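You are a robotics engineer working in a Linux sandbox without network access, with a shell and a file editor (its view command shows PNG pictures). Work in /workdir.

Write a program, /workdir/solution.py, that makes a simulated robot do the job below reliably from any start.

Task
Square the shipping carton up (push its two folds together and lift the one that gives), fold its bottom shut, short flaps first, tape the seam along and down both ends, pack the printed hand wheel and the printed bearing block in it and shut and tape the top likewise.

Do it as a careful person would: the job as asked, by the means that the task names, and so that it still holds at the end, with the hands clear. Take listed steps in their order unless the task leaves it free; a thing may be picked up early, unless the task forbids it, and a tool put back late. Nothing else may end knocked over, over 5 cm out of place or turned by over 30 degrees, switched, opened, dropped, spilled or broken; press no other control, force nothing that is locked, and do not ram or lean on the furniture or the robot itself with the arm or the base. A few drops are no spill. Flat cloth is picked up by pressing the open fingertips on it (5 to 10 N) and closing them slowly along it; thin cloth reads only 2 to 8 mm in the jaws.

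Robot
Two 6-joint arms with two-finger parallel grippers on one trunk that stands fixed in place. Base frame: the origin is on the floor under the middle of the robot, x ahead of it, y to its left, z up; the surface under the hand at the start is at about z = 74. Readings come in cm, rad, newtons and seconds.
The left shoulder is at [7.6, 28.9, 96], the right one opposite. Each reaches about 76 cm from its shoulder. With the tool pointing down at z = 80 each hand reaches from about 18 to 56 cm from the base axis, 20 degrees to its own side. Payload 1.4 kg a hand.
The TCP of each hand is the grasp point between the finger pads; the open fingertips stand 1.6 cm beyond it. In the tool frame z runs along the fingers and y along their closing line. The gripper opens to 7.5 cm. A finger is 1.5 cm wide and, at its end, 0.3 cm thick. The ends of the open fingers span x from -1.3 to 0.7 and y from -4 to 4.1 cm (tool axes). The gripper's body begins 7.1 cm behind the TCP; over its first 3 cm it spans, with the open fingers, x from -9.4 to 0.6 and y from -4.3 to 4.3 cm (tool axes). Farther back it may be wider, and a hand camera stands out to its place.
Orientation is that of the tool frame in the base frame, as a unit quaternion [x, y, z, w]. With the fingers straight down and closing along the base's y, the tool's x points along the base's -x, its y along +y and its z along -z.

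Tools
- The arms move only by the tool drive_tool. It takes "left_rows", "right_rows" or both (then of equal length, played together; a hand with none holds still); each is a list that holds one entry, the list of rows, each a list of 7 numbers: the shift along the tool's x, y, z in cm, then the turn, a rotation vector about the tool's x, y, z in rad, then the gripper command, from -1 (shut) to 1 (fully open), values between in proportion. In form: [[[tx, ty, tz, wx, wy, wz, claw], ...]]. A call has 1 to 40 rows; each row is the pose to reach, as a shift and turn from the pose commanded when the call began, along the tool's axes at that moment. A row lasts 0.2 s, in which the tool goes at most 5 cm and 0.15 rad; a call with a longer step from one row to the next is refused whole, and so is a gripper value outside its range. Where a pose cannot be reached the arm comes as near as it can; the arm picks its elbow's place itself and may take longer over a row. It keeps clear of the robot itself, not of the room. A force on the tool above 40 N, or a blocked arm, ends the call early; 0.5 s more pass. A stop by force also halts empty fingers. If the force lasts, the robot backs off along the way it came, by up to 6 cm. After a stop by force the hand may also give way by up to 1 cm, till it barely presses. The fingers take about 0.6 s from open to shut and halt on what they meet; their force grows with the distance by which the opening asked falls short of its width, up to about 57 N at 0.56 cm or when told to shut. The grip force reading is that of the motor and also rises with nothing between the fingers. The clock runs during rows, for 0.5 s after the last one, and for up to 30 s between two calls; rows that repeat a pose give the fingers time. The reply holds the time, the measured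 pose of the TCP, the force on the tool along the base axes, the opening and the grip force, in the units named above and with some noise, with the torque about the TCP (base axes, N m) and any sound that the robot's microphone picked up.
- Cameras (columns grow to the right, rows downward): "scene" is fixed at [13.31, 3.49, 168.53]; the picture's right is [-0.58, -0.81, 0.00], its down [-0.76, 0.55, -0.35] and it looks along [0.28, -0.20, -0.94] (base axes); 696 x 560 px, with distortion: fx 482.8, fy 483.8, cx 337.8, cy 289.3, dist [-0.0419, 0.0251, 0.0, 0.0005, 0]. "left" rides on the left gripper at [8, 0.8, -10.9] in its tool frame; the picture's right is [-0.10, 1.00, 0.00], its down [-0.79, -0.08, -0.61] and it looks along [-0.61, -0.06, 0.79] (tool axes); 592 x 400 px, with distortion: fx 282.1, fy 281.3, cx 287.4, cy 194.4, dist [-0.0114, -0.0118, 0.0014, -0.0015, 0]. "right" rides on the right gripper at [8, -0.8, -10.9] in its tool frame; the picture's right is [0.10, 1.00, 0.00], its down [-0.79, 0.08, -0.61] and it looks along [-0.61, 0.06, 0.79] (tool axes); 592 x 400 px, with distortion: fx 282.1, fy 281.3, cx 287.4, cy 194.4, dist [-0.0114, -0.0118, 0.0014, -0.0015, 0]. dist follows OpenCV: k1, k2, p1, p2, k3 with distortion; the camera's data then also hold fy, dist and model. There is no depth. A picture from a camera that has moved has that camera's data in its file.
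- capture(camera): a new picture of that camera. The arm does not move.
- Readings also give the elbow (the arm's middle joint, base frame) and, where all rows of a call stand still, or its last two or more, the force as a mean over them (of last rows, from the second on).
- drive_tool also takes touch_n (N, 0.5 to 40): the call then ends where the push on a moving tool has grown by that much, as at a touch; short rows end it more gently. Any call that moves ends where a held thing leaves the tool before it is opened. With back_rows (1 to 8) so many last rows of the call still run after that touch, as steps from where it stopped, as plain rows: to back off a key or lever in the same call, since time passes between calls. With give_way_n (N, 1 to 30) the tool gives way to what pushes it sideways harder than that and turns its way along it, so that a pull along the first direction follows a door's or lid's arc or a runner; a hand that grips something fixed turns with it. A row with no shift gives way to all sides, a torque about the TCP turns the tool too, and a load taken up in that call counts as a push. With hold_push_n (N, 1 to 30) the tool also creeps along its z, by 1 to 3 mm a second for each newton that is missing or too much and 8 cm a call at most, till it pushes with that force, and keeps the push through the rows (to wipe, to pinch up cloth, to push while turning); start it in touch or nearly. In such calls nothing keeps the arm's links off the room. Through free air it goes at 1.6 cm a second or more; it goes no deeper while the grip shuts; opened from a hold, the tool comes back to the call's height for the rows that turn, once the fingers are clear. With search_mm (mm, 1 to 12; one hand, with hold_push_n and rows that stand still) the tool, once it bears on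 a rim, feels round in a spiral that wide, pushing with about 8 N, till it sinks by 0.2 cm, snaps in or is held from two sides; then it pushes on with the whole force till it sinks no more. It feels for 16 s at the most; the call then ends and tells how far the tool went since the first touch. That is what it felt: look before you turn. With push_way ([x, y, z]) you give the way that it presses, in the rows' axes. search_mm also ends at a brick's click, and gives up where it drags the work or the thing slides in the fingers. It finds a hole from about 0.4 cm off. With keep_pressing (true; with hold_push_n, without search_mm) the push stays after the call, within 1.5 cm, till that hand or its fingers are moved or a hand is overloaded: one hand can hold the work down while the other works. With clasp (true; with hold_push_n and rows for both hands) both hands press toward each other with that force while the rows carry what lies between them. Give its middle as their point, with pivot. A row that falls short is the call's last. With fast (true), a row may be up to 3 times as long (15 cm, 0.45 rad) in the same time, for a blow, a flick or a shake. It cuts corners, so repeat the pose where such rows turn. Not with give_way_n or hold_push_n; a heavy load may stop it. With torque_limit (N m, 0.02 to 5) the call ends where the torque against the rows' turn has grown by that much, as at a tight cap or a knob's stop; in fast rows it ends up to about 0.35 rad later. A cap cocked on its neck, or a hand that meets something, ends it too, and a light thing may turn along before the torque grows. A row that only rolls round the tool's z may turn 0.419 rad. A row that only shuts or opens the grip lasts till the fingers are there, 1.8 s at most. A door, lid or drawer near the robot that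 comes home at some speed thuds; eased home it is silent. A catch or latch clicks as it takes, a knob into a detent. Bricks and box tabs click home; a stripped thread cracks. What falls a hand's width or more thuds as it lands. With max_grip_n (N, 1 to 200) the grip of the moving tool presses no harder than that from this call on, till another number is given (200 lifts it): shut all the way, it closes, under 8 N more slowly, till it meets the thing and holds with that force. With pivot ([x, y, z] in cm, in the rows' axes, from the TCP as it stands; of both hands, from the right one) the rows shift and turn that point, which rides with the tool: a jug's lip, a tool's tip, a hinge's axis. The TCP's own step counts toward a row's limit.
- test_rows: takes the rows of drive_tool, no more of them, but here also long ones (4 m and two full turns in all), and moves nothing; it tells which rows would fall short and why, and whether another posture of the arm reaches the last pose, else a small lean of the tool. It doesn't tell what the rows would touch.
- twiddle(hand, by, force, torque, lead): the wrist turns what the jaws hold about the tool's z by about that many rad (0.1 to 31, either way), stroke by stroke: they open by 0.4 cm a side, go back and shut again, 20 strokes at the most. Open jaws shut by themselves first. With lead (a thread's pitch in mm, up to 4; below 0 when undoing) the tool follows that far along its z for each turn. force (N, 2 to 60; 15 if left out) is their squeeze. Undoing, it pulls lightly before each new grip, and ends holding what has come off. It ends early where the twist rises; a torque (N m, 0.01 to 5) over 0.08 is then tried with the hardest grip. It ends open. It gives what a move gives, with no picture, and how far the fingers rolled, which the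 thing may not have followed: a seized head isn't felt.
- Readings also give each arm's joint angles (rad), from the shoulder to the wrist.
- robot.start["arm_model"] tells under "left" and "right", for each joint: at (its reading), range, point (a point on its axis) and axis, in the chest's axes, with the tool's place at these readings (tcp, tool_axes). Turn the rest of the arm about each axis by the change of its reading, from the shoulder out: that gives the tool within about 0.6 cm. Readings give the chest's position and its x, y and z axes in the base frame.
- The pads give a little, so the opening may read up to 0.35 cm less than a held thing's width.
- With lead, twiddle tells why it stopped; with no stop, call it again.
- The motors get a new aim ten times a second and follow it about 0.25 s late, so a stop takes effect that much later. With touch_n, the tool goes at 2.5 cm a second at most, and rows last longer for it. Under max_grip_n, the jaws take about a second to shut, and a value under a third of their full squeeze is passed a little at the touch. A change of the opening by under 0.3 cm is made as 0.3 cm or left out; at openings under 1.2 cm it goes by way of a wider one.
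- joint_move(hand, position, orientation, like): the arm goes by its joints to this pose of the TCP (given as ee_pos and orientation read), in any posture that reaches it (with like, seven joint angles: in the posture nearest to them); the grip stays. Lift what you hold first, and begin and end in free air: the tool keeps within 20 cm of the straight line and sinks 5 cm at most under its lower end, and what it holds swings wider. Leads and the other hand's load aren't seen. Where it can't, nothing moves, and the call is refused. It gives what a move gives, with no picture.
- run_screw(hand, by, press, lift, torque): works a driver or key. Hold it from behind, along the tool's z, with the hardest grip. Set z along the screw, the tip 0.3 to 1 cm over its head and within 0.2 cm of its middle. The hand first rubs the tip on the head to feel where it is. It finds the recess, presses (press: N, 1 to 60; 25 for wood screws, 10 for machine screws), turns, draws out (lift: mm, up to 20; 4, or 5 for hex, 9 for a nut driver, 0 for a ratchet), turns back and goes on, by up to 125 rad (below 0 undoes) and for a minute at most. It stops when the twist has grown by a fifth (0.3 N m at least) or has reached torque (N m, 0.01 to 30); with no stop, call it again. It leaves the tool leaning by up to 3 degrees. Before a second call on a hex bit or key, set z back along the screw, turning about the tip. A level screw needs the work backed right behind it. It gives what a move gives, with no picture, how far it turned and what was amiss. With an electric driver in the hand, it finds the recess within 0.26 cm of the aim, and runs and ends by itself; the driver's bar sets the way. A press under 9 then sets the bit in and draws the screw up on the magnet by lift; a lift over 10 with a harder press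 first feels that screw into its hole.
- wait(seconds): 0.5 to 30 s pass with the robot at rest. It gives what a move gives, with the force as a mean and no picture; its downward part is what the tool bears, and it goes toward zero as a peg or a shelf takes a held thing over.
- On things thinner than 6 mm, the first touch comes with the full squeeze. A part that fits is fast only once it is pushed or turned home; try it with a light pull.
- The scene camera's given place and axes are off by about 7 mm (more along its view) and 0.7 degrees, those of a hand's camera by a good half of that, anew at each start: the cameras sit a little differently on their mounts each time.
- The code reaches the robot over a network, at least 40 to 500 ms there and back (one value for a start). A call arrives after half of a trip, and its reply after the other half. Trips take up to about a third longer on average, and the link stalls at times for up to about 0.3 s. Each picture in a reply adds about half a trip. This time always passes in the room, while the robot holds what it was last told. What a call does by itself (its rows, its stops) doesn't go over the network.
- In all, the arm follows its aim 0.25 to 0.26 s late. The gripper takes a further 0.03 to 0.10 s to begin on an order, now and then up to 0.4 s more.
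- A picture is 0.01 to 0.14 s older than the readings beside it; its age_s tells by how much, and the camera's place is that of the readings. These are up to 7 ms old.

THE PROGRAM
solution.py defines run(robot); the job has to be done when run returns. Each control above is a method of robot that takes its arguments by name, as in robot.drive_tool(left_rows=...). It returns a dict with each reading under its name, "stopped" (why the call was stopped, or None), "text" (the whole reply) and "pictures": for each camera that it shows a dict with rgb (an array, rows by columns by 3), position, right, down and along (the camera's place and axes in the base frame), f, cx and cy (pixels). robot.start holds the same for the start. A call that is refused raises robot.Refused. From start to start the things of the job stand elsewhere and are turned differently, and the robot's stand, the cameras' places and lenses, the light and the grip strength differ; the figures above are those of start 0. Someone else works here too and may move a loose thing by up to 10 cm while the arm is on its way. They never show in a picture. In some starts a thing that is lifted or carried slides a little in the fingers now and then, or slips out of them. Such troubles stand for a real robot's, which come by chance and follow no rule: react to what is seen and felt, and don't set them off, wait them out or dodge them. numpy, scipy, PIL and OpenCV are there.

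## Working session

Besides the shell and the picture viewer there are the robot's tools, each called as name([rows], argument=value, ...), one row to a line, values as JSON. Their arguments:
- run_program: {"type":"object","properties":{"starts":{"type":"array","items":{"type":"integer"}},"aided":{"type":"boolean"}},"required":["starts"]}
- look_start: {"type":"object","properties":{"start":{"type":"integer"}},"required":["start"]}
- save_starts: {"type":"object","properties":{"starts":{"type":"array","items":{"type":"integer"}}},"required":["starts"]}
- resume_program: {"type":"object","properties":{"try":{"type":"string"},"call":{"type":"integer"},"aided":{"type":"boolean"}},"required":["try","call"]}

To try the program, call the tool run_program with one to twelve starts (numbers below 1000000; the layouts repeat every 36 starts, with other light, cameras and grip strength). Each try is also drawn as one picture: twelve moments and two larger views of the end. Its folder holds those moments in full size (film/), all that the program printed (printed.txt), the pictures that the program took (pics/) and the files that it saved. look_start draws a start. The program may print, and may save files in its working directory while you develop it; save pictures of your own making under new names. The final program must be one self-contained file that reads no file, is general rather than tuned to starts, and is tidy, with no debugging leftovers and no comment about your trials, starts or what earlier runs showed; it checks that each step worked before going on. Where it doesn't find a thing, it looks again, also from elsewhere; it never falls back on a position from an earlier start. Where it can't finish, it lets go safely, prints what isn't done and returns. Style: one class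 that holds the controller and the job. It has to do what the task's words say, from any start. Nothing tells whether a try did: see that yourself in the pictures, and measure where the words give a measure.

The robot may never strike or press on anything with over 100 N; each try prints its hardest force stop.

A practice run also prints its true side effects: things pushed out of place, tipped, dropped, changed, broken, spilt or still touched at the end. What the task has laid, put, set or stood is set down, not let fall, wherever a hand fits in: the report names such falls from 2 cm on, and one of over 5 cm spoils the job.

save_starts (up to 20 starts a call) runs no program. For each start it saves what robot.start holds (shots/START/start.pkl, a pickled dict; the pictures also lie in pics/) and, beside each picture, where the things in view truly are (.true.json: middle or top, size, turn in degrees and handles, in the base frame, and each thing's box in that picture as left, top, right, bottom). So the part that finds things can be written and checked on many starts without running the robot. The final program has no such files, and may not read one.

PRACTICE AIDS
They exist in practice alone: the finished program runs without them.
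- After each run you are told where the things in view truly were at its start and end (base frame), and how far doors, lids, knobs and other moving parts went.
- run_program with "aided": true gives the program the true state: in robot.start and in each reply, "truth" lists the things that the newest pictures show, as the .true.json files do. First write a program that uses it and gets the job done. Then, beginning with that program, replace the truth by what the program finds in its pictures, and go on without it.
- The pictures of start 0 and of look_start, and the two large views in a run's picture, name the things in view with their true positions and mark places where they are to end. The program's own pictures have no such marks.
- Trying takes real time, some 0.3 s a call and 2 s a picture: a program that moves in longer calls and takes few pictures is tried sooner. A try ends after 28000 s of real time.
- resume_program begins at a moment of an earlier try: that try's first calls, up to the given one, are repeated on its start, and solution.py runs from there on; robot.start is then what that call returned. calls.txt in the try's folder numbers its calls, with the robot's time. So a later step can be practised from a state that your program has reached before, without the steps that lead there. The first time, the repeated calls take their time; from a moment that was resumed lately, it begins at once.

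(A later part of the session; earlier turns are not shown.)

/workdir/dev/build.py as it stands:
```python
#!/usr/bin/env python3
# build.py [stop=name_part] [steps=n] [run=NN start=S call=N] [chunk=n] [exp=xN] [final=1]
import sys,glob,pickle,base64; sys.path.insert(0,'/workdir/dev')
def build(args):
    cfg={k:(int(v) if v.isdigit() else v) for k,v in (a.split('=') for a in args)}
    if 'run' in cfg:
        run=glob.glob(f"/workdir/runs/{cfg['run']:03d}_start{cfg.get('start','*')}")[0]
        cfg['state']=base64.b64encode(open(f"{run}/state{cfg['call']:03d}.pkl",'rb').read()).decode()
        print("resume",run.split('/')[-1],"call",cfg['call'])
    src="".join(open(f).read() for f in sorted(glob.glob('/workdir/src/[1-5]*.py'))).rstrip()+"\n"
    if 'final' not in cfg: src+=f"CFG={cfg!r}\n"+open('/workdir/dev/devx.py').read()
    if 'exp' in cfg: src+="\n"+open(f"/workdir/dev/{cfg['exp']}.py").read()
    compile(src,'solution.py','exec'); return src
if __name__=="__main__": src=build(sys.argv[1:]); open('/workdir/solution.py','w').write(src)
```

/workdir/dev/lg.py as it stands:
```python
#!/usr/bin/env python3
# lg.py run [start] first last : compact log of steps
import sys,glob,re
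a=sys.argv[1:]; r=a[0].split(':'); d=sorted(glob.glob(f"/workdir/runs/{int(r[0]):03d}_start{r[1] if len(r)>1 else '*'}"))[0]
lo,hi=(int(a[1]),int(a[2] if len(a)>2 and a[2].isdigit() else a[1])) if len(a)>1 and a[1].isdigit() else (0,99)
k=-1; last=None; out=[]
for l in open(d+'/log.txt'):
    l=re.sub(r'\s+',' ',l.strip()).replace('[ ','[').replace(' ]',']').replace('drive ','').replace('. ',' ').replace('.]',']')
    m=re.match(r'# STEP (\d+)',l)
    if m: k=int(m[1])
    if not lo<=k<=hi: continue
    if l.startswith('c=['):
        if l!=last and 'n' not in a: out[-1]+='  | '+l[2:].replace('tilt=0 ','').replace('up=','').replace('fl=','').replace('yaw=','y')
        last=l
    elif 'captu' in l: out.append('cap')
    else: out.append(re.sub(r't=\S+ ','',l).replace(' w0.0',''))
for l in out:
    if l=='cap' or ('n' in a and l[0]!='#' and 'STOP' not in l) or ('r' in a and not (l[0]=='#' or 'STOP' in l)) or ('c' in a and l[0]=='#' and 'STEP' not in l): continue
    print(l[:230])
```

```bash
cd /workdir; cp -r src /tmp/src_109; python3 dev/build.py; cat src/2_ctrl.py
```

```text
class Job:
    def __init__(self, robot):
        self.robot, self.now = robot, robot.start
        self.slack = {hand: np.zeros(6) for hand in HANDS}
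        self.command = {hand: self.read(hand) for hand in HANDS}
        self.width, self.adrift = {hand: 7.5 for hand in HANDS}, set()
        self.load = {hand: None for hand in HANDS}  # balls that cover what a hand holds
        self.put_down, self.way_out = {}, {}  # for a hand, how to be rid of what it holds, and how to leave the work
        self.random = np.random.default_rng(0)
        self.heard, self.trouble = "", "none"
        self.eye, self.lens_error = V(*robot.start["pictures"]["scene"]["position"]), np.zeros(4)
        self.backdrop = None  # the scene camera's first view, without the carton
        self.overhead = unit(self.eye - MIDDLE)[2] > 0.35  # else only the hands' cameras are of use
        self.edge, self.side = 20.0, 30.0  # the table's near and left edges
        self.leaflet = Thing(V(57, 8, TABLE), 0)  # the middle of its foot
        self.carton, self.seen = None, None  # as it should lie, and as it was last seen
        self.things, self.stands = {}, {}
        self.seen_close = None  # a thing that a hand's camera has just placed better than the scene camera can
        self.gun_home, self.gun_taken = None, False
        self.packed, self.taped, self.rolled = set(), 0, False  # rolled: taped, but not yet seen to be
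        self.tries, self.jammed = Counter(), False
        self.crease_height = 0.8  # of the flat carton's fold, for the fingertips
        self.trim, self.offset = np.zeros(3), np.zeros(3)  # of the roller: command against reading, reading against truth

    # ---------------------------------------------------------------- controller

    def read(self, hand):
        return V(*self.now[hand + "_ee_pos"]), Rot.from_quat(self.now[hand + "_orientation"]).as_matrix()

    def reading(self, hand):
        return actual(hand, self.read(hand), self.slack[hand])

    def aim(self, hand):
        return actual(hand, self.command[hand], self.slack[hand])

    def joints(self, hand):
        """Joint angles, with the give that the motors don't read."""
        read, told = inverse(hand, self.reading(hand))[0], inverse(hand, self.aim(hand))[0]
        return read + FLEX * np.clip(read - told, -0.3, 0.3)

    def pose(self, hand):
        return forward(hand, self.joints(hand))

    def tip(self, hand):
        p, R = self.pose(hand)
        return p + R @ TIP

    def play(self, rows, **options):
        """Drives the hands through rows of (pose, opening)."""
        commands = {hand: [(nominal(hand, pose, self.slack[hand]), width) for pose, width in row] for hand, row in rows.items()}
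        self.heard = ""
        for first in range(0, max(map(len, rows.values())), 40):
            batch = {hand: commands[hand][first:first + 40] for hand in rows}
            call = {}
            for hand in batch:
                p0, R0 = self.command[hand]
                call[hand + "_rows"] = [[
                    [*map(float, R0.T @ (p - p0)), *map(float, Rot.from_matrix(R0.T @ R).as_rotvec()),
                     float(np.clip(width / 3.75 - 1, -1, 1))] for (p, R), width in batch[hand]]]
            self.now = self.robot.drive_tool(**call, **options)
            self.heard += "".join(line for line in self.now["text"].split("\n") if "heard" in line)
            stop = self.now["stopped"]
            for hand in batch:
                self.command[hand], self.width[hand] = batch[hand][-1]
                if hand + " hand out of reach" in self.now["text"]:
                    self.adrift.add(hand)
                    if max(apart(self.read(hand), self.command[hand]) / V(4.5, 0.45)) > 1:
                        stop = stop or "the " + hand + " arm was held back"
            if stop:
                self.command.update({hand: self.read(hand) for hand in (HANDS if self.now["stopped"] else batch)})
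                loosed = re.search(r"row (\d+) \((\w+) hand\): the held thing left", stop)
                if not loosed or self.load[loosed[2]] is not None or self.width[loosed[2]] < 1:
                    raise Trouble(stop)
                done = first + int(loosed[1]) - 1  # open fingers have only left what they pushed
                self.follow({hand: [(*row[done][0], row[done][1])] for hand, row in rows.items()}, hold=0)
                return self.play({hand: row[done:] for hand, row in rows.items()}, **options)

    def settle(self, hand):
        """Rows count from the last command, which is not known after one fell short: this sets it anew."""
        p, R = self.command[hand]
        with suppress(self.robot.Refused):
            self.now = self.robot.joint_move(hand=hand, position=p.tolist(), like=list(self.now[hand + "_joint angles"]),
                                             orientation=Rot.from_matrix(R).as_quat().tolist())
            self.adrift.remove(hand)

    def follow(self, ways, speed=2.0, turn=0.11, hold=1, **options):
        """Moves the hands in step along straight lines. A way is a list of poses, each with an opening or without."""
        last = {hand: (*self.aim(hand), self.width[hand]) for hand in ways}
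        rows = {hand: [] for hand in ways}
        for stops in zip(*ways.values()):
            goal = {hand: (*stop, last[hand][2])[:3] for hand, stop in zip(ways, stops)}
            count = max(1, *[int(np.ceil(max(apart(last[hand], goal[hand]) / V(speed, turn)))) for hand in ways])
            for hand, share in product(ways, np.arange(1, count + 1) / count):
                width = last[hand][2] + share * (goal[hand][2] - last[hand][2])
                rows[hand].append((between(last[hand], goal[hand], share), width))
            last = goal
        self.play({hand: row + row[-1:] * hold for hand, row in rows.items()}, **options)

    def touch(self, hand, goal, lead=1.0):
        """Moves a hand toward a goal in short steps. Tells whether it met something after the lead, in which the
        joints' friction builds up."""
        start = self.aim(hand)
        way, length = unit(goal[0] - start[0]), np.linalg.norm(goal[0] - start[0])
        free = None
        for gone in np.arange(lead, length + 0.2, 0.35):
            self.follow({hand: [between(start, goal, gone / length)]}, speed=0.5, hold=2)
            push = -V(*self.now[hand + "_wrist_force"]) @ way
            free = min(push, 4) if free is None else free
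            if push > max(free, 0) + 3.2:
                return True
        return False

    def shifted(self, hand, shift):
        return self.aim(hand)[0] + shift, self.aim(hand)[1]

    def grip(self, width, *hands, force=200):
        self.play({hand: [(self.aim(hand), width)] * 5 for hand in hands}, max_grip_n=force)
        return min(self.now[hand + "_width"] for hand in hands)

    def wait(self, seconds):
        self.now = self.robot.wait(seconds=seconds)

    # ---------------------------------------------------------------- free moves

    def foot(self, y):
        """How far out the table is free in front of the leaflet."""
        x, middle, _ = self.leaflet.centre
        return x - 1 - sin(self.leaflet.yaw) * np.clip(y - middle, -21, 21)

    def clearance(self, hand, q, width=None, without=(), other=None):
        """Room between an arm at these joint angles and everything else; other is the other arm's joint angles."""
        middles, radii = arm_balls(hand, q, self.width[hand] if width is None else width, self.load[hand])
        x, y, z = np.moveaxis(middles, -1, 0)
        room = [np.where(x > self.edge - radii, z - TABLE, 99),
                np.max([(self.foot(y) - x) * cos(LEAN) + (z - TABLE) * sin(LEAN), z - 101, y - self.leaflet.centre[1] - 22], 0),
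                np.where(np.arange(len(radii)) < 4, 99, box_distance(middles, TRUNK)),
                np.linalg.norm(middles[..., :2] - POST, axis=-1) - POST_RADIUS]
        if self.carton and "carton" not in without:
            room.append(box_distance(middles, carton_box(self.carton)))
        balls = [thing_balls(name, thing) for name, thing in self.things.items() if name not in without]
        for ball in balls:
            room.append((np.linalg.norm(middles[..., None, :] - ball[:, :3], axis=-1) - ball[:, 3]).min(-1))
        if "arm" not in without:
            second = OTHER[hand]
            there, sizes = arm_balls(second, self.joints(second) if other is None else other, self.width[second],
                                     self.load[second])
            room.append((np.linalg.norm(middles[..., None, :] - there[..., None, :, :], axis=-1) - sizes).min(-1) - 1)
        body = np.linalg.norm(middles[..., None, 12:, :] - middles[..., :6, None, :], axis=-1) - radii[:6, None]
        stretch = (middles[..., 10, 0] - 6) * np.cos(q[..., 0]) - (SIDE[hand] * middles[..., 10, 1] - 30) * np.sin(q[..., 0])
        return np.min([(np.min(room, 0) - radii).min(-1), (body - radii[12:]).min((-1, -2)) + 1.5, stretch - 8], 0)

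    def route(self, hand, start, goal, other):
        """Joint angles from start to goal, closely spaced: a straight line, bowed so that it keeps clear of everything."""
        ends = self.clearance(hand, np.array([start, goal]), other=other) - 0.2

        def path(bows, step):
            share = np.linspace(0, 1, int(np.abs(goal - start).max() / step) + 8)[:, None]
            return start + share * (goal - start) + np.sin(np.pi * share * V(1, 2)) @ np.reshape(bows, (-1, 2, 6))

        def lack(q, margin, growth):
            need = np.min([room + growth * np.abs(q - end).max(-1) for room, end in zip(ends, (start, goal))], 0)
            beyond = np.maximum(LOW + 0.01 - q, q - HIGH + 0.01).max(-1)
            return np.maximum(np.minimum(need, margin) - self.clearance(hand, q, other=other), 0) + 30 * np.maximum(beyond, 0)

        def cost(bows):
            q = path(bows, 0.12)
            middles = arm_balls(hand, q, self.width[hand], self.load[hand])[0][..., 12:, :]
            length = np.linalg.norm(np.diff(middles, axis=1), axis=-1).sum(1).mean(-1)
            return length + 0.5 * middles[..., -1, 2].max(1) + 8 * (lack(q, 3, 15) ** 2).sum(1)

        def slope(bows):
            costs = cost(bows + np.vstack([np.zeros(12), 0.005 * np.eye(12)]))
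            return costs[0], (costs[1:] - costs[0]) / 0.005
        if lack(path(np.zeros(12), 0.04), 3, 15).max() < 0.3:
            return path(np.zeros(12), 0.04)[0]
        for spread, margin in ((0, 2), (0.2, 2), (0.35, 1.2), (0.5, 1.2), (0.35, 0.3), (0.7, 0.3), (0.7, 0)):
            tries = self.random.normal(0, spread, (60 if spread else 1, 12)) * np.repeat((1, 0.4), 6)
            bows = minimize(slope, tries[np.argmin(cost(tries))], jac=True, method="L-BFGS-B", options={"maxfun": 25}).x
            if lack(path(bows, 0.04), margin, 3 * margin).max() < 0.3:
                return np.clip(path(bows, 0.04)[0], LOW, HIGH)
        raise Trouble("there is no free way for the " + hand + " arm")

    def travel(self, goals, speed=4.0):
        """Takes the hands through free air to their goals: poses, each with an opening or without."""
        if any(inverse(hand, goal)[1] < 0 for hand, goal in goals.items()):
            raise Trouble("a pose is out of reach")
        at = {hand: np.clip(inverse(hand, self.aim(hand))[0], LOW + 0.01, HIGH - 0.01) for hand in HANDS}
        ends = {hand: inverse(hand, goal)[0] for hand, goal in goals.items()}
        order = sorted(goals, key=lambda hand: -min(3, self.clearance(hand, ends[hand], other=at[OTHER[hand]])))
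        rows, steps = {}, {}
        for hand in order:
            q = self.route(hand, at[hand], ends[hand], at[OTHER[hand]])
            at[hand] = ends[hand]
            poses = list(zip(*forward(hand, q)))
            effort = np.cumsum([0] + [max(apart(a, b) / V(speed, speed / 32)) + 1e-9 for a, b in zip(poses, poses[1:])])
            marks = np.linspace(0, effort[-1], int(effort[-1]) + 2)[1:]
            steps[hand] = np.column_stack([np.interp(marks, effort, joint) for joint in q.T])
        count = max(map(len, steps.values()))
        padded = {hand: np.vstack([q] + [q[-1:]] * (count - len(q))) for hand, q in steps.items()}
        together = len(goals) == 2 and self.clearance("left", padded["left"], other=padded["right"]).min() >= min(
            2, self.clearance("left", padded["left"][[0, -1]], other=padded["right"][[0, -1]]).min() - 0.3)
        for hand in order:
            rows[hand] = [(pose, self.width[hand]) for pose in zip(*forward(hand, (padded if together else steps)[hand]))]
            rows[hand] += [(rows[hand][-1][0], (*goals[hand], self.width[hand])[2])]
        for group in [order] if together else [[hand] for hand in order]:
            self.play({hand: rows[hand] for hand in group})
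        for hand in sorted(self.adrift & set(goals)):
            self.settle(hand)

    def ease(self, hand, poses, width=None, without=("carton", "arm")):
        """How well an arm gets to these poses: at 1 it has room to spare, under 0 it can't."""
        solved = [inverse(hand, pose) for pose in poses]
        reach = min(room for _, room in solved) / 0.15
        if reach < 0:
            return reach - 1
        return min(reach, (self.clearance(hand, np.array([q for q, _ in solved]), width, without).min() + 0.8) / 0.8, 1)

    def best_pair(self, options, width):
        """Of several ways for each hand, the two that the arms can best go at the same time."""
        rated = [[(self.ease(hand, way, width), way, arm_balls(hand, [inverse(hand, pose)[0] for pose in way], width)[0][:, :16])
                  for way in options[hand]] for hand in HANDS]

        def merit(pair):
            (ease, _, left), (other_ease, _, right) = pair
            room = (np.linalg.norm(left[:, :, None] - right[:, None], axis=-1) - RADII[:16, None] - RADII[:16]).min()
            return 2 * min(ease, other_ease, room / 2 - 0.5) + 0.1 * (ease + other_ease)
        return {hand: way for hand, (_, way, _) in zip(HANDS, max(product(*rated), key=merit))}

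    def give_room(self, hand):
        """Takes the other arm out of this one's way."""
        other = OTHER[hand]
        if SIDE[other] * self.aim(other)[0][1] < 35:
            self.travel({other: (V(30, 48 * SIDE[other], 97), Rz(35 * SIDE[other]) @ DOWN)})

    def withdraw(self, hand):
        """Draws a hand straight back from what it touches. Fingers leave the way they point, or upward."""
        if hand in self.way_out:
            self.way_out.pop(hand)()
        if self.clearance(hand, self.joints(hand)) > 3:
            return
        p, R = self.reading(hand)
        self.follow({hand: [(p, R)]}, hold=0)
        if self.load[hand] is None and self.now[hand + "_grasp_force"] > 5 and self.now[hand + "_width"] > 0.1:
            self.grip(4, hand)
        ways = [unit(up * Z - R[:, 2]) for up in (0, 0.5, 1, 3)]
        if self.load[hand] is not None and len(self.load[hand]) > 1:
            ways = [Z] + [unit(heading(angle) + up * Z) for angle in range(0, 360, 45) for up in (0.2, 1)]
        options = []
        for way, length in product(ways, (4, 8, 12, 17)):
            solved = [inverse(hand, (p + share * length * way, R)) for share in (0.3, 0.6, 1)]
            if min(reach for _, reach in solved) > 0:
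                room = np.minimum(self.clearance(hand, np.array([q for q, _ in solved])), 3.5)
                options.append((room @ (0.1, 0.1, 1) - length / 30, (p + length * way, R)))
        if options:
            self.follow({hand: [max(options, key=lambda option: option[0])[1]]}, speed=1.2)
```

run_program(starts=[113,116,118,124,126,127], aided=true)

```text
start 113: the program ran to its end; ended at 1435 s after 524 calls; force stops 0; side effects: none; picture: runs/110_start113/film.png
truly, at the start (base frame, cm): shipping carton middle [43.2, -20.5, 74.2], turned -90.0 degrees; printed hand wheel middle [30.4, 1.7, 75.5], turned -97.0 degrees; shipping carton inside top [39.0, -20.5, 81.8], turned -90.0 degrees; printed bearing block middle [53.9, -5.1, 75.7], turned -125.0 degrees; shipping carton front bottom flap middle [34.6, -20.5, 74.2], turned to 0.0 degrees (shut 90.0, open 0.0); shipping carton left bottom flap middle [35.0, -17.5, 74.8], turned to 0.0 degrees (shut 90.0, open 0.0); shipping carton back bottom flap middle [34.6, -35.5, 75.1], turned to 0.0 degrees (shut 90.0, open 0.0); shipping carton left wall middle [43.2, -17.5, 74.8], turned to 2.0 degrees (shut 90.0, open 0.0); shipping carton back wall middle [43.2, -35.5, 75.1], turned to 178.0 degrees (shut 90.0, open 0.0); shipping carton left top flap middle [51.4, -17.5, 74.8], turned to 0.0 degrees (shut 90.0, open 0.0); shipping carton front top flap middle [51.8, -20.5, 74.2], turned to 0.0 degrees (shut 90.0, open 0.0); shipping carton back top flap middle [51.8, -35.5, 75.1], turned to 0.0 degrees (shut 90.0, open 0.0); red tape gun middle [46.6, -59.1, 76.9], turned 10.0 degrees
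truly, at the end (base frame, cm): shipping carton middle [47.0, 7.0, 79.0], turned -15.0 degrees; printed hand wheel middle [44.7, -3.5, 75.9], turned 20.0 degrees; shipping carton inside top [45.0, -0.4, 74.8], turned -15.0 degrees; printed bearing block middle [42.8, 3.3, 76.4], turned -18.0 degrees; red tape gun middle [46.5, -58.7, 76.9], turned 11.0 degrees; stepper driver middle [41.5, -74.0, 75.1], turned 82.0 degrees; stepper driver middle [48.9, -74.0, 75.1], turned -5.0 degrees; stepper driver middle [37.7, -79.5, 75.1], turned -90.0 degrees; stepper driver middle [45.2, -79.5, 75.1], turned -98.0 degrees; stepper driver middle [52.7, -79.5, 75.1], turned 100.0 degrees; control unit middle [48.2, -96.0, 78.6], turned -90.0 degrees; fan mount middle [34.2, -96.0, 74.7], turned -90.0 degrees
truly, parts that move: shipping carton front bottom flap turns from 90 (shut) to 0 (open) degrees: 0 at the start, -0.3 to 90.5 on the way, 90 at the end; shipping carton left bottom flap turns from 90 (shut) to 0 (open) degrees: 0 at the start, -0.4 to 157.5 on the way, 89.7 at the end; shipping carton back bottom flap turns from 90 (shut) to 0 (open) degrees: 0 at the start, -6.2 to 90.5 on the way, 90 at the end; shipping carton left wall turns from 90 (shut) to 0 (open) degrees: 2 at the start, 2 to 135 on the way, 88.1 at the end; shipping carton back wall turns from 90 (shut) to 0 (open) degrees: 178 at the start, 45 to 178 on the way, 91.9 at the end; shipping carton left top flap turns from 90 (shut) to 0 (open) degrees: 0 at the start, -6.4 to 157.3 on the way, 100.7 at the end; shipping carton front top flap turns from 90 (shut) to 0 (open) degrees: 0 at the start, -0.8 to 90.7 on the way, 90.7 at the end; shipping carton back top flap turns from 90 (shut) to 0 (open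) degrees: 0 at the start, -1.1 to 90.6 on the way, 90.3 at the end
END None calls 524 t 1434 err [0.1 0.3]
Done: the carton is packed and taped.

start 116: the program ran to its end; ended at 1330 s after 458 calls; force stops 0; side effects: none; picture: runs/110_start116/film.png
truly, at the start (base frame, cm): shipping carton middle [49.6, -17.5, 74.2], turned -103.0 degrees; printed hand wheel middle [52.1, 9.9, 75.5], turned 8.0 degrees; shipping carton inside top [45.5, -16.5, 81.8], turned -103.0 degrees; printed bearing block middle [44.0, 3.8, 75.7], turned -54.0 degrees; shipping carton back bottom flap middle [37.8, -30.0, 75.1], turned to 0.0 degrees (shut 90.0, open 0.0); shipping carton front bottom flap middle [41.2, -15.5, 74.2], turned to 0.0 degrees (shut 90.0, open 0.0); shipping carton left bottom flap middle [42.3, -12.6, 74.8], turned to 0.0 degrees (shut 90.0, open 0.0); shipping carton back wall middle [46.2, -32.0, 75.1], turned to 178.0 degrees (shut 90.0, open 0.0); shipping carton left wall middle [50.3, -14.5, 74.8], turned to 2.0 degrees (shut 90.0, open 0.0); shipping carton back top flap middle [54.6, -34.1, 75.1], turned to 0.0 degrees (shut 90.0, open 0.0); shipping carton left top flap middle [58.4, -16.5, 74.8], turned to 0.0 degrees (shut 90.0, open 0.0); shipping carton front top flap middle [58.0, -19.5, 74.2], turned to 0.0 degrees (shut 90.0, open 0.0); red tape gun middle [48.8, -52.7, 76.9], turned 13.0 degrees
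truly, at the end (base frame, cm): shipping carton middle [49.6, 8.9, 79.0], turned -16.0 degrees; printed hand wheel middle [44.0, -1.3, 76.2], turned 57.0 degrees; red tape gun middle [48.8, -52.4, 76.9], turned 13.0 degrees; stepper driver middle [46.5, -69.0, 75.1], turned 82.0 degrees; stepper driver middle [53.9, -69.0, 75.1], turned -5.0 degrees; stepper driver middle [42.7, -74.5, 75.1], turned -90.0 degrees; stepper driver middle [50.2, -74.5, 75.1], turned -98.0 degrees; stepper driver middle [57.7, -74.5, 75.1], turned 100.0 degrees; fan mount middle [39.2, -91.0, 74.7], turned -90.0 degrees; control unit middle [53.2, -91.0, 78.6], turned -90.0 degrees
truly, parts that move: shipping carton back bottom flap turns from 90 (shut) to 0 (open) degrees: 0 at the start, -6.6 to 90.6 on the way, 90 at the end; shipping carton front bottom flap turns from 90 (shut) to 0 (open) degrees: 0 at the start, -0.7 to 90.5 on the way, 90 at the end; shipping carton left bottom flap turns from 90 (shut) to 0 (open) degrees: 0 at the start, -0.3 to 157.3 on the way, 89.9 at the end; shipping carton back wall turns from 90 (shut) to 0 (open) degrees: 178 at the start, 45 to 178 on the way, 90 at the end; shipping carton left wall turns from 90 (shut) to 0 (open) degrees: 2 at the start, 2 to 135 on the way, 90 at the end; shipping carton back top flap turns from 90 (shut) to 0 (open) degrees: 0 at the start, -1.3 to 90.5 on the way, 90.3 at the end; shipping carton left top flap turns from 90 (shut) to 0 (open) degrees: 0 at the start, -7.4 to 133.3 on the way, 92.2 at the end; shipping carton front top flap turns from 90 (shut) to 0 (open) degrees: 0 at the start, -0.4 to 90.5 on the way, 90.5 at the end
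END None calls 458 t 1330 err [-0.3  0.3]
Done: the carton is packed and taped.

start 118: the program ran to its end; ended at 1195 s after 458 calls; force stops 0; side effects: none; picture: runs/110_start118/film.png
truly, at the start (base frame, cm): printed hand wheel middle [59.0, 1.0, 75.5], turned -139.0 degrees; shipping carton inside top [49.0, -15.5, 81.8], turned -90.0 degrees; printed bearing block middle [43.4, 11.3, 75.7], turned 150.0 degrees; shipping carton back bottom flap middle [44.6, -30.5, 75.1], turned to 0.0 degrees (shut 90.0, open 0.0); shipping carton front bottom flap middle [44.6, -15.5, 74.2], turned to 0.0 degrees (shut 90.0, open 0.0); shipping carton right bottom flap middle [45.0, -33.5, 74.4], turned to -0.0 degrees (shut 90.0, open 0.0); shipping carton left bottom flap middle [45.0, -12.5, 74.8], turned to 0.0 degrees (shut 90.0, open 0.0); shipping carton back wall middle [53.2, -30.5, 75.1], turned to 178.0 degrees (shut 90.0, open 0.0); shipping carton right wall middle [53.2, -33.5, 74.4], turned to 2.0 degrees (shut 90.0, open 0.0); shipping carton left wall middle [53.2, -12.5, 74.8], turned to 2.0 degrees (shut 90.0, open 0.0); shipping carton back top flap middle [61.8, -30.5, 75.1], turned to 0.0 degrees (shut 90.0, open 0.0); shipping carton right top flap middle [61.4, -33.5, 74.4], turned to -0.0 degrees (shut 90.0, open 0.0); shipping carton front top flap middle [61.8, -15.5, 74.2], turned to 0.0 degrees (shut 90.0, open 0.0); shipping carton left top flap middle [61.4, -12.5, 74.8], turned to 0.0 degrees (shut 90.0, open 0.0)
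truly, at the end (base frame, cm): shipping carton middle [49.1, 7.7, 79.0], turned -17.0 degrees; printed hand wheel middle [43.3, -0.7, 76.2], turned 5.0 degrees; red tape gun middle [56.4, -53.6, 76.9], turned 9.0 degrees; stepper driver middle [51.5, -69.0, 75.1], turned 82.0 degrees; stepper driver middle [58.9, -69.0, 75.1], turned -5.0 degrees; stepper driver middle [47.7, -74.5, 75.1], turned -90.0 degrees; stepper driver middle [55.2, -74.5, 75.1], turned -98.0 degrees; stepper driver middle [62.7, -74.5, 75.1], turned 100.0 degrees; control unit middle [58.2, -91.0, 78.6], turned -90.0 degrees
truly, parts that move: shipping carton back bottom flap turns from 90 (shut) to 0 (open) degrees: 0 at the start, -7.5 to 90.4 on the way, 90 at the end; shipping carton front bottom flap turns from 90 (shut) to 0 (open) degrees: 0 at the start, -0.5 to 90.4 on the way, 90 at the end; shipping carton right bottom flap turns from 90 (shut) to 0 (open) degrees: -0 at the start, -0.2 to 155.5 on the way, 89.7 at the end; shipping carton left bottom flap turns from 90 (shut) to 0 (open) degrees: 0 at the start, 0 to 158.6 on the way, 89.7 at the end; shipping carton back wall turns from 90 (shut) to 0 (open) degrees: 178 at the start, 45 to 178 on the way, 92.6 at the end; shipping carton right wall turns from 90 (shut) to 0 (open) degrees: 2 at the start, 2 to 135 on the way, 87.4 at the end; shipping carton left wall turns from 90 (shut) to 0 (open) degrees: 2 at the start, 2 to 135 on the way, 87.4 at the end; shipping carton back top flap turns from 90 (shut) to 0 (open) degrees: 0 at the start, -1 to 90.4 on the way, 90.4 at the end
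END None calls 458 t 1195 err [ 0.  -0.4]
Done: the carton is packed and taped.

start 124: the program ran to its end; ended at 895 s after 332 calls; force stops 0; side effects: none; picture: runs/110_start124/film.png
truly, at the start (base frame, cm): shipping carton middle [35.1, -19.6, 74.2], turned -70.0 degrees; printed hand wheel middle [58.1, 4.3, 75.5], turned -122.0 degrees; shipping carton inside top [31.1, -21.0, 81.8], turned -70.0 degrees; printed bearing block middle [32.5, 1.6, 75.7], turned -133.0 degrees; shipping carton front bottom flap middle [26.9, -22.5, 74.2], turned to 0.0 degrees (shut 90.0, open 0.0); shipping carton back bottom flap middle [32.0, -36.6, 75.1], turned to 0.0 degrees (shut 90.0, open 0.0); shipping carton left bottom flap middle [26.3, -19.5, 74.8], turned to 0.0 degrees (shut 90.0, open 0.0); shipping carton back wall middle [40.1, -33.7, 75.1], turned to 178.0 degrees (shut 90.0, open 0.0); shipping carton left wall middle [34.1, -16.8, 74.8], turned to 2.0 degrees (shut 90.0, open 0.0); shipping carton front top flap middle [43.2, -16.7, 74.2], turned to 0.0 degrees (shut 90.0, open 0.0); shipping carton left top flap middle [41.8, -14.0, 74.8], turned to 0.0 degrees (shut 90.0, open 0.0); shipping carton back top flap middle [48.2, -30.8, 75.1], turned to 0.0 degrees (shut 90.0, open 0.0); red tape gun middle [44.3, -53.9, 76.9], turned 10.0 degrees
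truly, at the end (base frame, cm): shipping carton middle [39.2, -17.9, 79.0], turned 179.0 degrees; printed hand wheel middle [61.4, 6.5, 75.5], turned -143.0 degrees; shipping carton inside top [39.3, -10.3, 74.8], turned 179.0 degrees; printed bearing block middle [27.6, 6.7, 75.7], turned 133.0 degrees; shipping carton front top flap middle [39.2, -17.7, 87.6], turned to 3.1 degrees (shut 90.0, open 0.0); shipping carton right top flap middle [28.5, -10.1, 87.2], turned to 1.3 degrees (shut 90.0, open 0.0); shipping carton left top flap middle [49.7, -10.4, 87.2], turned to 1.5 degrees (shut 90.0, open 0.0); shipping carton front bottom flap middle [39.2, -14.1, 74.2], turned to 90.4 degrees (shut 90.0, open 0.0); shipping carton right wall middle [28.4, -10.1, 79.0], turned to 88.6 degrees (shut 90.0, open 0.0); shipping carton back top flap middle [39.1, -2.6, 87.6], turned to 1.0 degrees (shut 90.0, open 0.0); shipping carton left wall middle [49.8, -10.4, 79.0], turned to 88.6 degrees (shut 90.0, open 0.0); red tape gun middle [40.5, -52.9, 76.9], turned 20.0 degrees; shipping carton right bottom flap middle [32.2, -10.1, 74.9], turned to 94.9 degrees (shut 90.0, open 0.0); shipping carton left bottom flap middle [46.0, -10.4, 74.7], turned to 92.5 degrees (shut 90.0, open 0.0); shipping carton back wall middle [39.1, -2.6, 79.0], turned to 91.4 degrees (shut 90.0, open 0.0); shipping carton back bottom flap middle [39.0, -6.4, 74.2], turned to 90.5 degrees (shut 90.0, open 0.0)
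truly, parts that move: shipping carton front bottom flap turns from 90 (shut) to 0 (open) degrees: 0 at the start, -1.5 to 90.5 on the way, 90.4 at the end; shipping carton back bottom flap turns from 90 (shut) to 0 (open) degrees: 0 at the start, -5.5 to 90.6 on the way, 90.5 at the end; shipping carton left bottom flap turns from 90 (shut) to 0 (open) degrees: 0 at the start, -3.1 to 157.4 on the way, 92.5 at the end; shipping carton back wall turns from 90 (shut) to 0 (open) degrees: 178 at the start, 45 to 178 on the way, 91.4 at the end; shipping carton left wall turns from 90 (shut) to 0 (open) degrees: 2 at the start, 2 to 135 on the way, 88.6 at the end; shipping carton front top flap turns from 90 (shut) to 0 (open) degrees: 0 at the start, 0 to 12.3 on the way, 3.1 at the end; shipping carton left top flap turns from 90 (shut) to 0 (open) degrees: 0 at the start, -7.5 to 2.5 on the way, 1.5 at the end; shipping carton back top flap turns from 90 (shut) to 0 (open) degrees: 0 at the start, -2.4 to 2.5 on the way, 1 at the end
T12 pack the block @264: the fingers missed the block pack
T12 pack the block @268: the right arm was held back see_carton>see_carton>views>look>travel
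T13 pack the block @278: the fingers missed the block pack
T14 pack the block @288: the fingers missed the block pack
T14 pack the block @292: the right arm was held back see_carton>see_carton>views>look>travel
T15 pack the block @302: the fingers missed the block pack
T16 pack the block @312: the fingers missed the block pack
T17 pack the block @322: the fingers missed the block pack
T17 pack the block @326: the right arm was held back see_carton>see_carton>views>look>travel
Not done: could not pack the block nor do what comes after it. Last trouble: the right arm was held back

start 126: the program ran to its end; ended at 1209 s after 438 calls; force stops 0; side effects: none; picture: runs/110_start126/film.png
truly, at the start (base frame, cm): shipping carton middle [44.7, -12.5, 74.2], turned -89.0 degrees; printed hand wheel middle [35.5, 9.3, 75.5], turned 100.0 degrees; shipping carton inside top [40.5, -12.6, 81.8], turned -89.0 degrees; printed bearing block middle [47.3, 11.1, 75.7], turned 165.0 degrees; shipping carton back bottom flap middle [36.5, -27.7, 75.1], turned to 0.0 degrees (shut 90.0, open 0.0); shipping carton front bottom flap middle [36.1, -12.7, 74.2], turned to 0.0 degrees (shut 90.0, open 0.0); shipping carton back wall middle [45.1, -27.5, 75.1], turned to 178.0 degrees (shut 90.0, open 0.0); shipping carton left bottom flap middle [36.4, -9.7, 74.8], turned to 0.0 degrees (shut 90.0, open 0.0); shipping carton left wall middle [44.6, -9.5, 74.8], turned to 2.0 degrees (shut 90.0, open 0.0); shipping carton back top flap middle [53.7, -27.2, 75.1], turned to 0.0 degrees (shut 90.0, open 0.0); shipping carton front top flap middle [53.3, -12.3, 74.2], turned to 0.0 degrees (shut 90.0, open 0.0); shipping carton left top flap middle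 [52.9, -9.3, 74.8], turned to 0.0 degrees (shut 90.0, open 0.0); red tape gun middle [50.8, -51.5, 76.9], turned 3.0 degrees
truly, at the end (base frame, cm): shipping carton middle [46.6, 6.2, 79.0], turned -14.0 degrees; printed hand wheel middle [40.6, -3.0, 76.2], turned -135.0 degrees; red tape gun middle [50.4, -51.2, 76.9], turned 2.0 degrees; stepper driver middle [41.5, -64.0, 75.1], turned 82.0 degrees; stepper driver middle [48.9, -64.0, 75.1], turned -5.0 degrees; stepper driver middle [45.2, -69.5, 75.1], turned -98.0 degrees; stepper driver middle [37.7, -69.5, 75.1], turned -90.0 degrees; stepper driver middle [52.7, -69.5, 75.1], turned 100.0 degrees; control unit middle [48.2, -86.0, 78.6], turned -90.0 degrees; fan mount middle [34.2, -86.0, 74.7], turned -90.0 degrees; control board leaflet middle [73.6, -86.0, 87.3], turned -90.0 degrees; shipping carton back wall middle [43.3, -8.8, 79.0], turned to 91.5 degrees (shut 90.0, open 0.0)
truly, parts that move: shipping carton back bottom flap turns from 90 (shut) to 0 (open) degrees: 0 at the start, -4.7 to 90.6 on the way, 90 at the end; shipping carton front bottom flap turns from 90 (shut) to 0 (open) degrees: 0 at the start, -0.1 to 90.6 on the way, 90 at the end; shipping carton back wall turns from 90 (shut) to 0 (open) degrees: 178 at the start, 45 to 178 on the way, 91.5 at the end; shipping carton left bottom flap turns from 90 (shut) to 0 (open) degrees: 0 at the start, -0.3 to 157.9 on the way, 89.8 at the end; shipping carton left wall turns from 90 (shut) to 0 (open) degrees: 2 at the start, 2 to 135 on the way, 88.5 at the end; shipping carton back top flap turns from 90 (shut) to 0 (open) degrees: 0 at the start, -1 to 90.5 on the way, 90.4 at the end; shipping carton front top flap turns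 from 90 (shut) to 0 (open) degrees: 0 at the start, -0.6 to 90.6 on the way, 90.6 at the end; shipping carton left top flap turns from 90 (shut) to 0 (open) degrees: 0 at the start, -6.3 to 155.8 on the way, 95.5 at the end
END None calls 438 t 1209 err [-0.1 -0.1]
Done: the carton is packed and taped.

start 127: the program ran to its end; ended at 1197 s after 442 calls; force stops 0; side effects: none; picture: runs/110_start127/film.png
truly, at the start (base frame, cm): shipping carton middle [51.1, -16.5, 74.2], turned -91.0 degrees; printed hand wheel middle [45.6, 7.1, 75.5], turned 140.0 degrees; shipping carton inside top [46.9, -16.4, 81.8], turned -91.0 degrees; printed bearing block middle [32.5, -1.9, 75.7], turned 8.0 degrees; shipping carton back bottom flap middle [42.2, -31.3, 75.1], turned to 0.0 degrees (shut 90.0, open 0.0); shipping carton front bottom flap middle [42.5, -16.3, 74.2], turned to 0.0 degrees (shut 90.0, open 0.0); shipping carton left bottom flap middle [42.9, -13.3, 74.8], turned to 0.0 degrees (shut 90.0, open 0.0); shipping carton back wall middle [50.8, -31.4, 75.1], turned to 178.0 degrees (shut 90.0, open 0.0); shipping carton left wall middle [51.2, -13.4, 74.8], turned to 2.0 degrees (shut 90.0, open 0.0); red tape gun middle [43.8, -50.8, 76.9], turned 5.0 degrees; shipping carton back top flap middle [59.5, -31.6, 75.1], turned to 0.0 degrees (shut 90.0, open 0.0); shipping carton front top flap middle [59.7, -16.6, 74.2], turned to 0.0 degrees (shut 90.0, open 0.0); shipping carton left top flap middle [59.4, -13.6, 74.8], turned to 0.0 degrees (shut 90.0, open 0.0); carton leaflet middle [74.1, -18.4, 87.3], turned -85.0 degrees
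truly, at the end (base frame, cm): shipping carton middle [41.3, -14.5, 79.0], turned 159.0 degrees; printed hand wheel middle [48.5, -5.7, 76.2], turned 78.0 degrees; red tape gun middle [43.9, -51.0, 76.9], turned 5.0 degrees; stepper driver middle [41.5, -69.0, 75.1], turned 82.0 degrees; stepper driver middle [48.9, -69.0, 75.1], turned -5.0 degrees; stepper driver middle [37.7, -74.5, 75.1], turned -90.0 degrees; stepper driver middle [45.2, -74.5, 75.1], turned -98.0 degrees; stepper driver middle [52.7, -74.5, 75.1], turned 100.0 degrees; fan mount middle [34.2, -91.0, 74.7], turned -90.0 degrees; control unit middle [48.2, -91.0, 78.6], turned -90.0 degrees; shipping carton front top flap middle [42.7, -10.9, 83.8], turned to 90.7 degrees (shut 90.0, open 0.0); shipping carton front bottom flap middle [42.7, -10.9, 74.2], turned to 90.0 degrees (shut 90.0, open 0.0)
truly, parts that move: shipping carton back bottom flap turns from 90 (shut) to 0 (open) degrees: 0 at the start, -6.6 to 90.7 on the way, 90 at the end; shipping carton front bottom flap turns from 90 (shut) to 0 (open) degrees: 0 at the start, -0.4 to 90.6 on the way, 90 at the end; shipping carton left bottom flap turns from 90 (shut) to 0 (open) degrees: 0 at the start, -0.2 to 158.5 on the way, 89.7 at the end; shipping carton back wall turns from 90 (shut) to 0 (open) degrees: 178 at the start, 45 to 178 on the way, 90.1 at the end; shipping carton left wall turns from 90 (shut) to 0 (open) degrees: 2 at the start, 2 to 135 on the way, 89.9 at the end; shipping carton back top flap turns from 90 (shut) to 0 (open) degrees: 0 at the start, -1.1 to 90.8 on the way, 90.8 at the end; shipping carton front top flap turns from 90 (shut) to 0 (open) degrees: 0 at the start, -0.6 to 90.8 on the way, 90.7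 at the end; shipping carton left top flap turns from 90 (shut) to 0 (open) degrees: 0 at the start, -6.3 to 157.7 on the way, 95.9 at the end
END None calls 442 t 1197 err [-0.3 -0.1]
Done: the carton is packed and taped.
```

```bash
cd /workdir; python3 dev/lg.py 110:124 0 0 n | cut -c1-230; python3 dev/lg.py 110:124 11 14 c | cut -c1-200 | head -70
```

```text
# STEP 0 find the things call 0
# SIGHT [-1.5 0.9 0.5] [1.8 -0.9 -5.7] mis0.05
# SIGHT [-0.3 0.9 1.4] [0.3 0.7 -0.8] mis0.12
# SIGHT [-0.9 1.1 0.4] [0.2 0.6 -0.5] mis0.05
# SIGHT [-0.9 2.2 0.4] [1.2 -1.4 -0.5] mis0.03
# SIGHT [-1.3 1.8 0.5] [-1.6 -0.3 -1] mis0.03
# SIGHT [-1.5 1.2 0.3] [0.1 1.8 -0.5] mis0.07
# PLAN edge 24.25 side 10.0 leaflet [65.2 -38 74] -6 lens [5.6 -6.7] slack [0 0.3 0 -1.1 -0.7 5.7] [0 0.2 0.2 0.4 1.5 -0] st 42,-7,-25 45,-3,-16
# STEP 11 stand the carton on its bottom call 248
[249] l11 [29.3 47.8 97.2] F[1.7 1.2 0.1] w7.5  | [43.3 -7.9 84.8] +a y-179 tilt=1 sh=89 90 - - -|3 1 1 1
[250] r18 [29.2 -7.7 102.2] F[-0.5 -0.7 0.4] w6.99
[252] r10 [33.9 -7.7 96] F[0.3 1.1 -0.7] w2.53
[253] r1 [33.9 -7.6 96.5] F[-0.2 -0.1 1.1] w0.28  | [43.1 -7.9 84.9] +a y-180 tilt=2 sh=89 90 - - -|3 -7 1 1
[254] r5 [34 -7.6 96.5] F[0.7 1.2 0.3] w0.29  | [43.1 -7.9 85] +a y-180 tilt=2 sh=89 90 - - -|3 -8 1 1
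[255] r27 [48.9 -10.1 90.3] F[1.2 0.3 4.6] w0.31  | [39.4 -10.3 79.9] +t y-1 tilt=6 sh=89 90 - - -|3 2 1 1
[256] r5 [49 -10 90] F[0.5 0.8 0.6] w4.47  | [39.3 -10.3 79] +t y-1 sh=89 90 - - -|3 2 1 1
[257] r4 [45.7 -9.8 93] F[3.7 3 0.9] w4.47  | [39.1 -10.2 79] +t y-1 sh=89 90 - - -|3 2 1 1
[258] r14 [47.7 -30.2 98.1] F[0.7 0 -0.9] w4.47
cap  | [39.1 -10.2 79] +t y-1 sh=89 90 92 - 95|3 2 1 1
# STEP 12 pack the block call 259
[260] r21 [26.9 6.7 82.6] F[-1.7 -2.3 0.7] w7.46  | [39.1 -10.2 79] +t y-1 sh=89 90 92 90 95|3 2 1 1
[262] r6 [27 6.9 80.4] F[-0.5 -2 0.4] w7.46
[263] r5 [27 7 80.4] F[0.4 0.7 0.4]
[264] r5 [26.9 6.8 86.1] F[-2.2 -4 -0.9] w7.5
[265] wait t=741.7
[266] r2 [27 7 89.8] F[-0.5 -0.9 -2.2] w7.5
[267] r5 [27 6.9 93.9] F[-0.9 -2.9 -0.5] w7.5
[268] r20 [36.4 -7.6 102.8] F[4.4 1.9 3] w7.5
[269] wait t=749.2
[270] r13 [37.8 -29.8 98.3] F[2.2 -0.5 0.1] w7.5
[271] joint JOINT [37.8 -29.9 98.1][37.9 -30 98]
# STEP 13 pack the block call 273
[274] r21 [26.9 6.7 82.6] F[0.3 0.1 0.5] w7.5
[276] r6 [26.8 6.9 80.5] F[-0.1 -1 0.6] w7.5
[277] r5 [26.9 6.8 80.4] F[1.7 3 0.2]
[278] r5 [27 6.9 86.3] F[0.1 -0.4 -0.7] w7.46
[279] wait t=772.5
[280] r22 [47.9 -30.1 90] F[3.6 -0.7 1] w7.46
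[281] joint JOINT [48 -29.9 86.2][47.9 -30 86.1]
# STEP 14 pack the block call 283
[284] r21 [26.8 6.9 82.7] F[0.7 0.2 0.5] w7.46
[286] r6 [26.9 7 80.6] F[0.5 0.2 1.4] w7.46
[287] r5 [26.9 7 80.5] F[0.1 0.3 0.8]
[288] r5 [26.8 7 86.3] F[-0.2 0.6 -1.1] w7.48
[289] wait t=797.9
[290] r2 [26.7 6.9 90.1] F[0.2 -1.6 -1.1] w7.48
[291] r5 [26.9 6.8 94.3] F[-1.1 -1.6 -0.6] w7.48
[292] r20 [34 -5.4 101.6] F[-1.2 -1.6 -3.2] w7.48
[293] wait t=805.4
[294] r13 [37.8 -30 98] F[-3 0.7 -2.3] w7.48
[295] joint JOINT [37.8 -30 98][37.9 -30 98]
```

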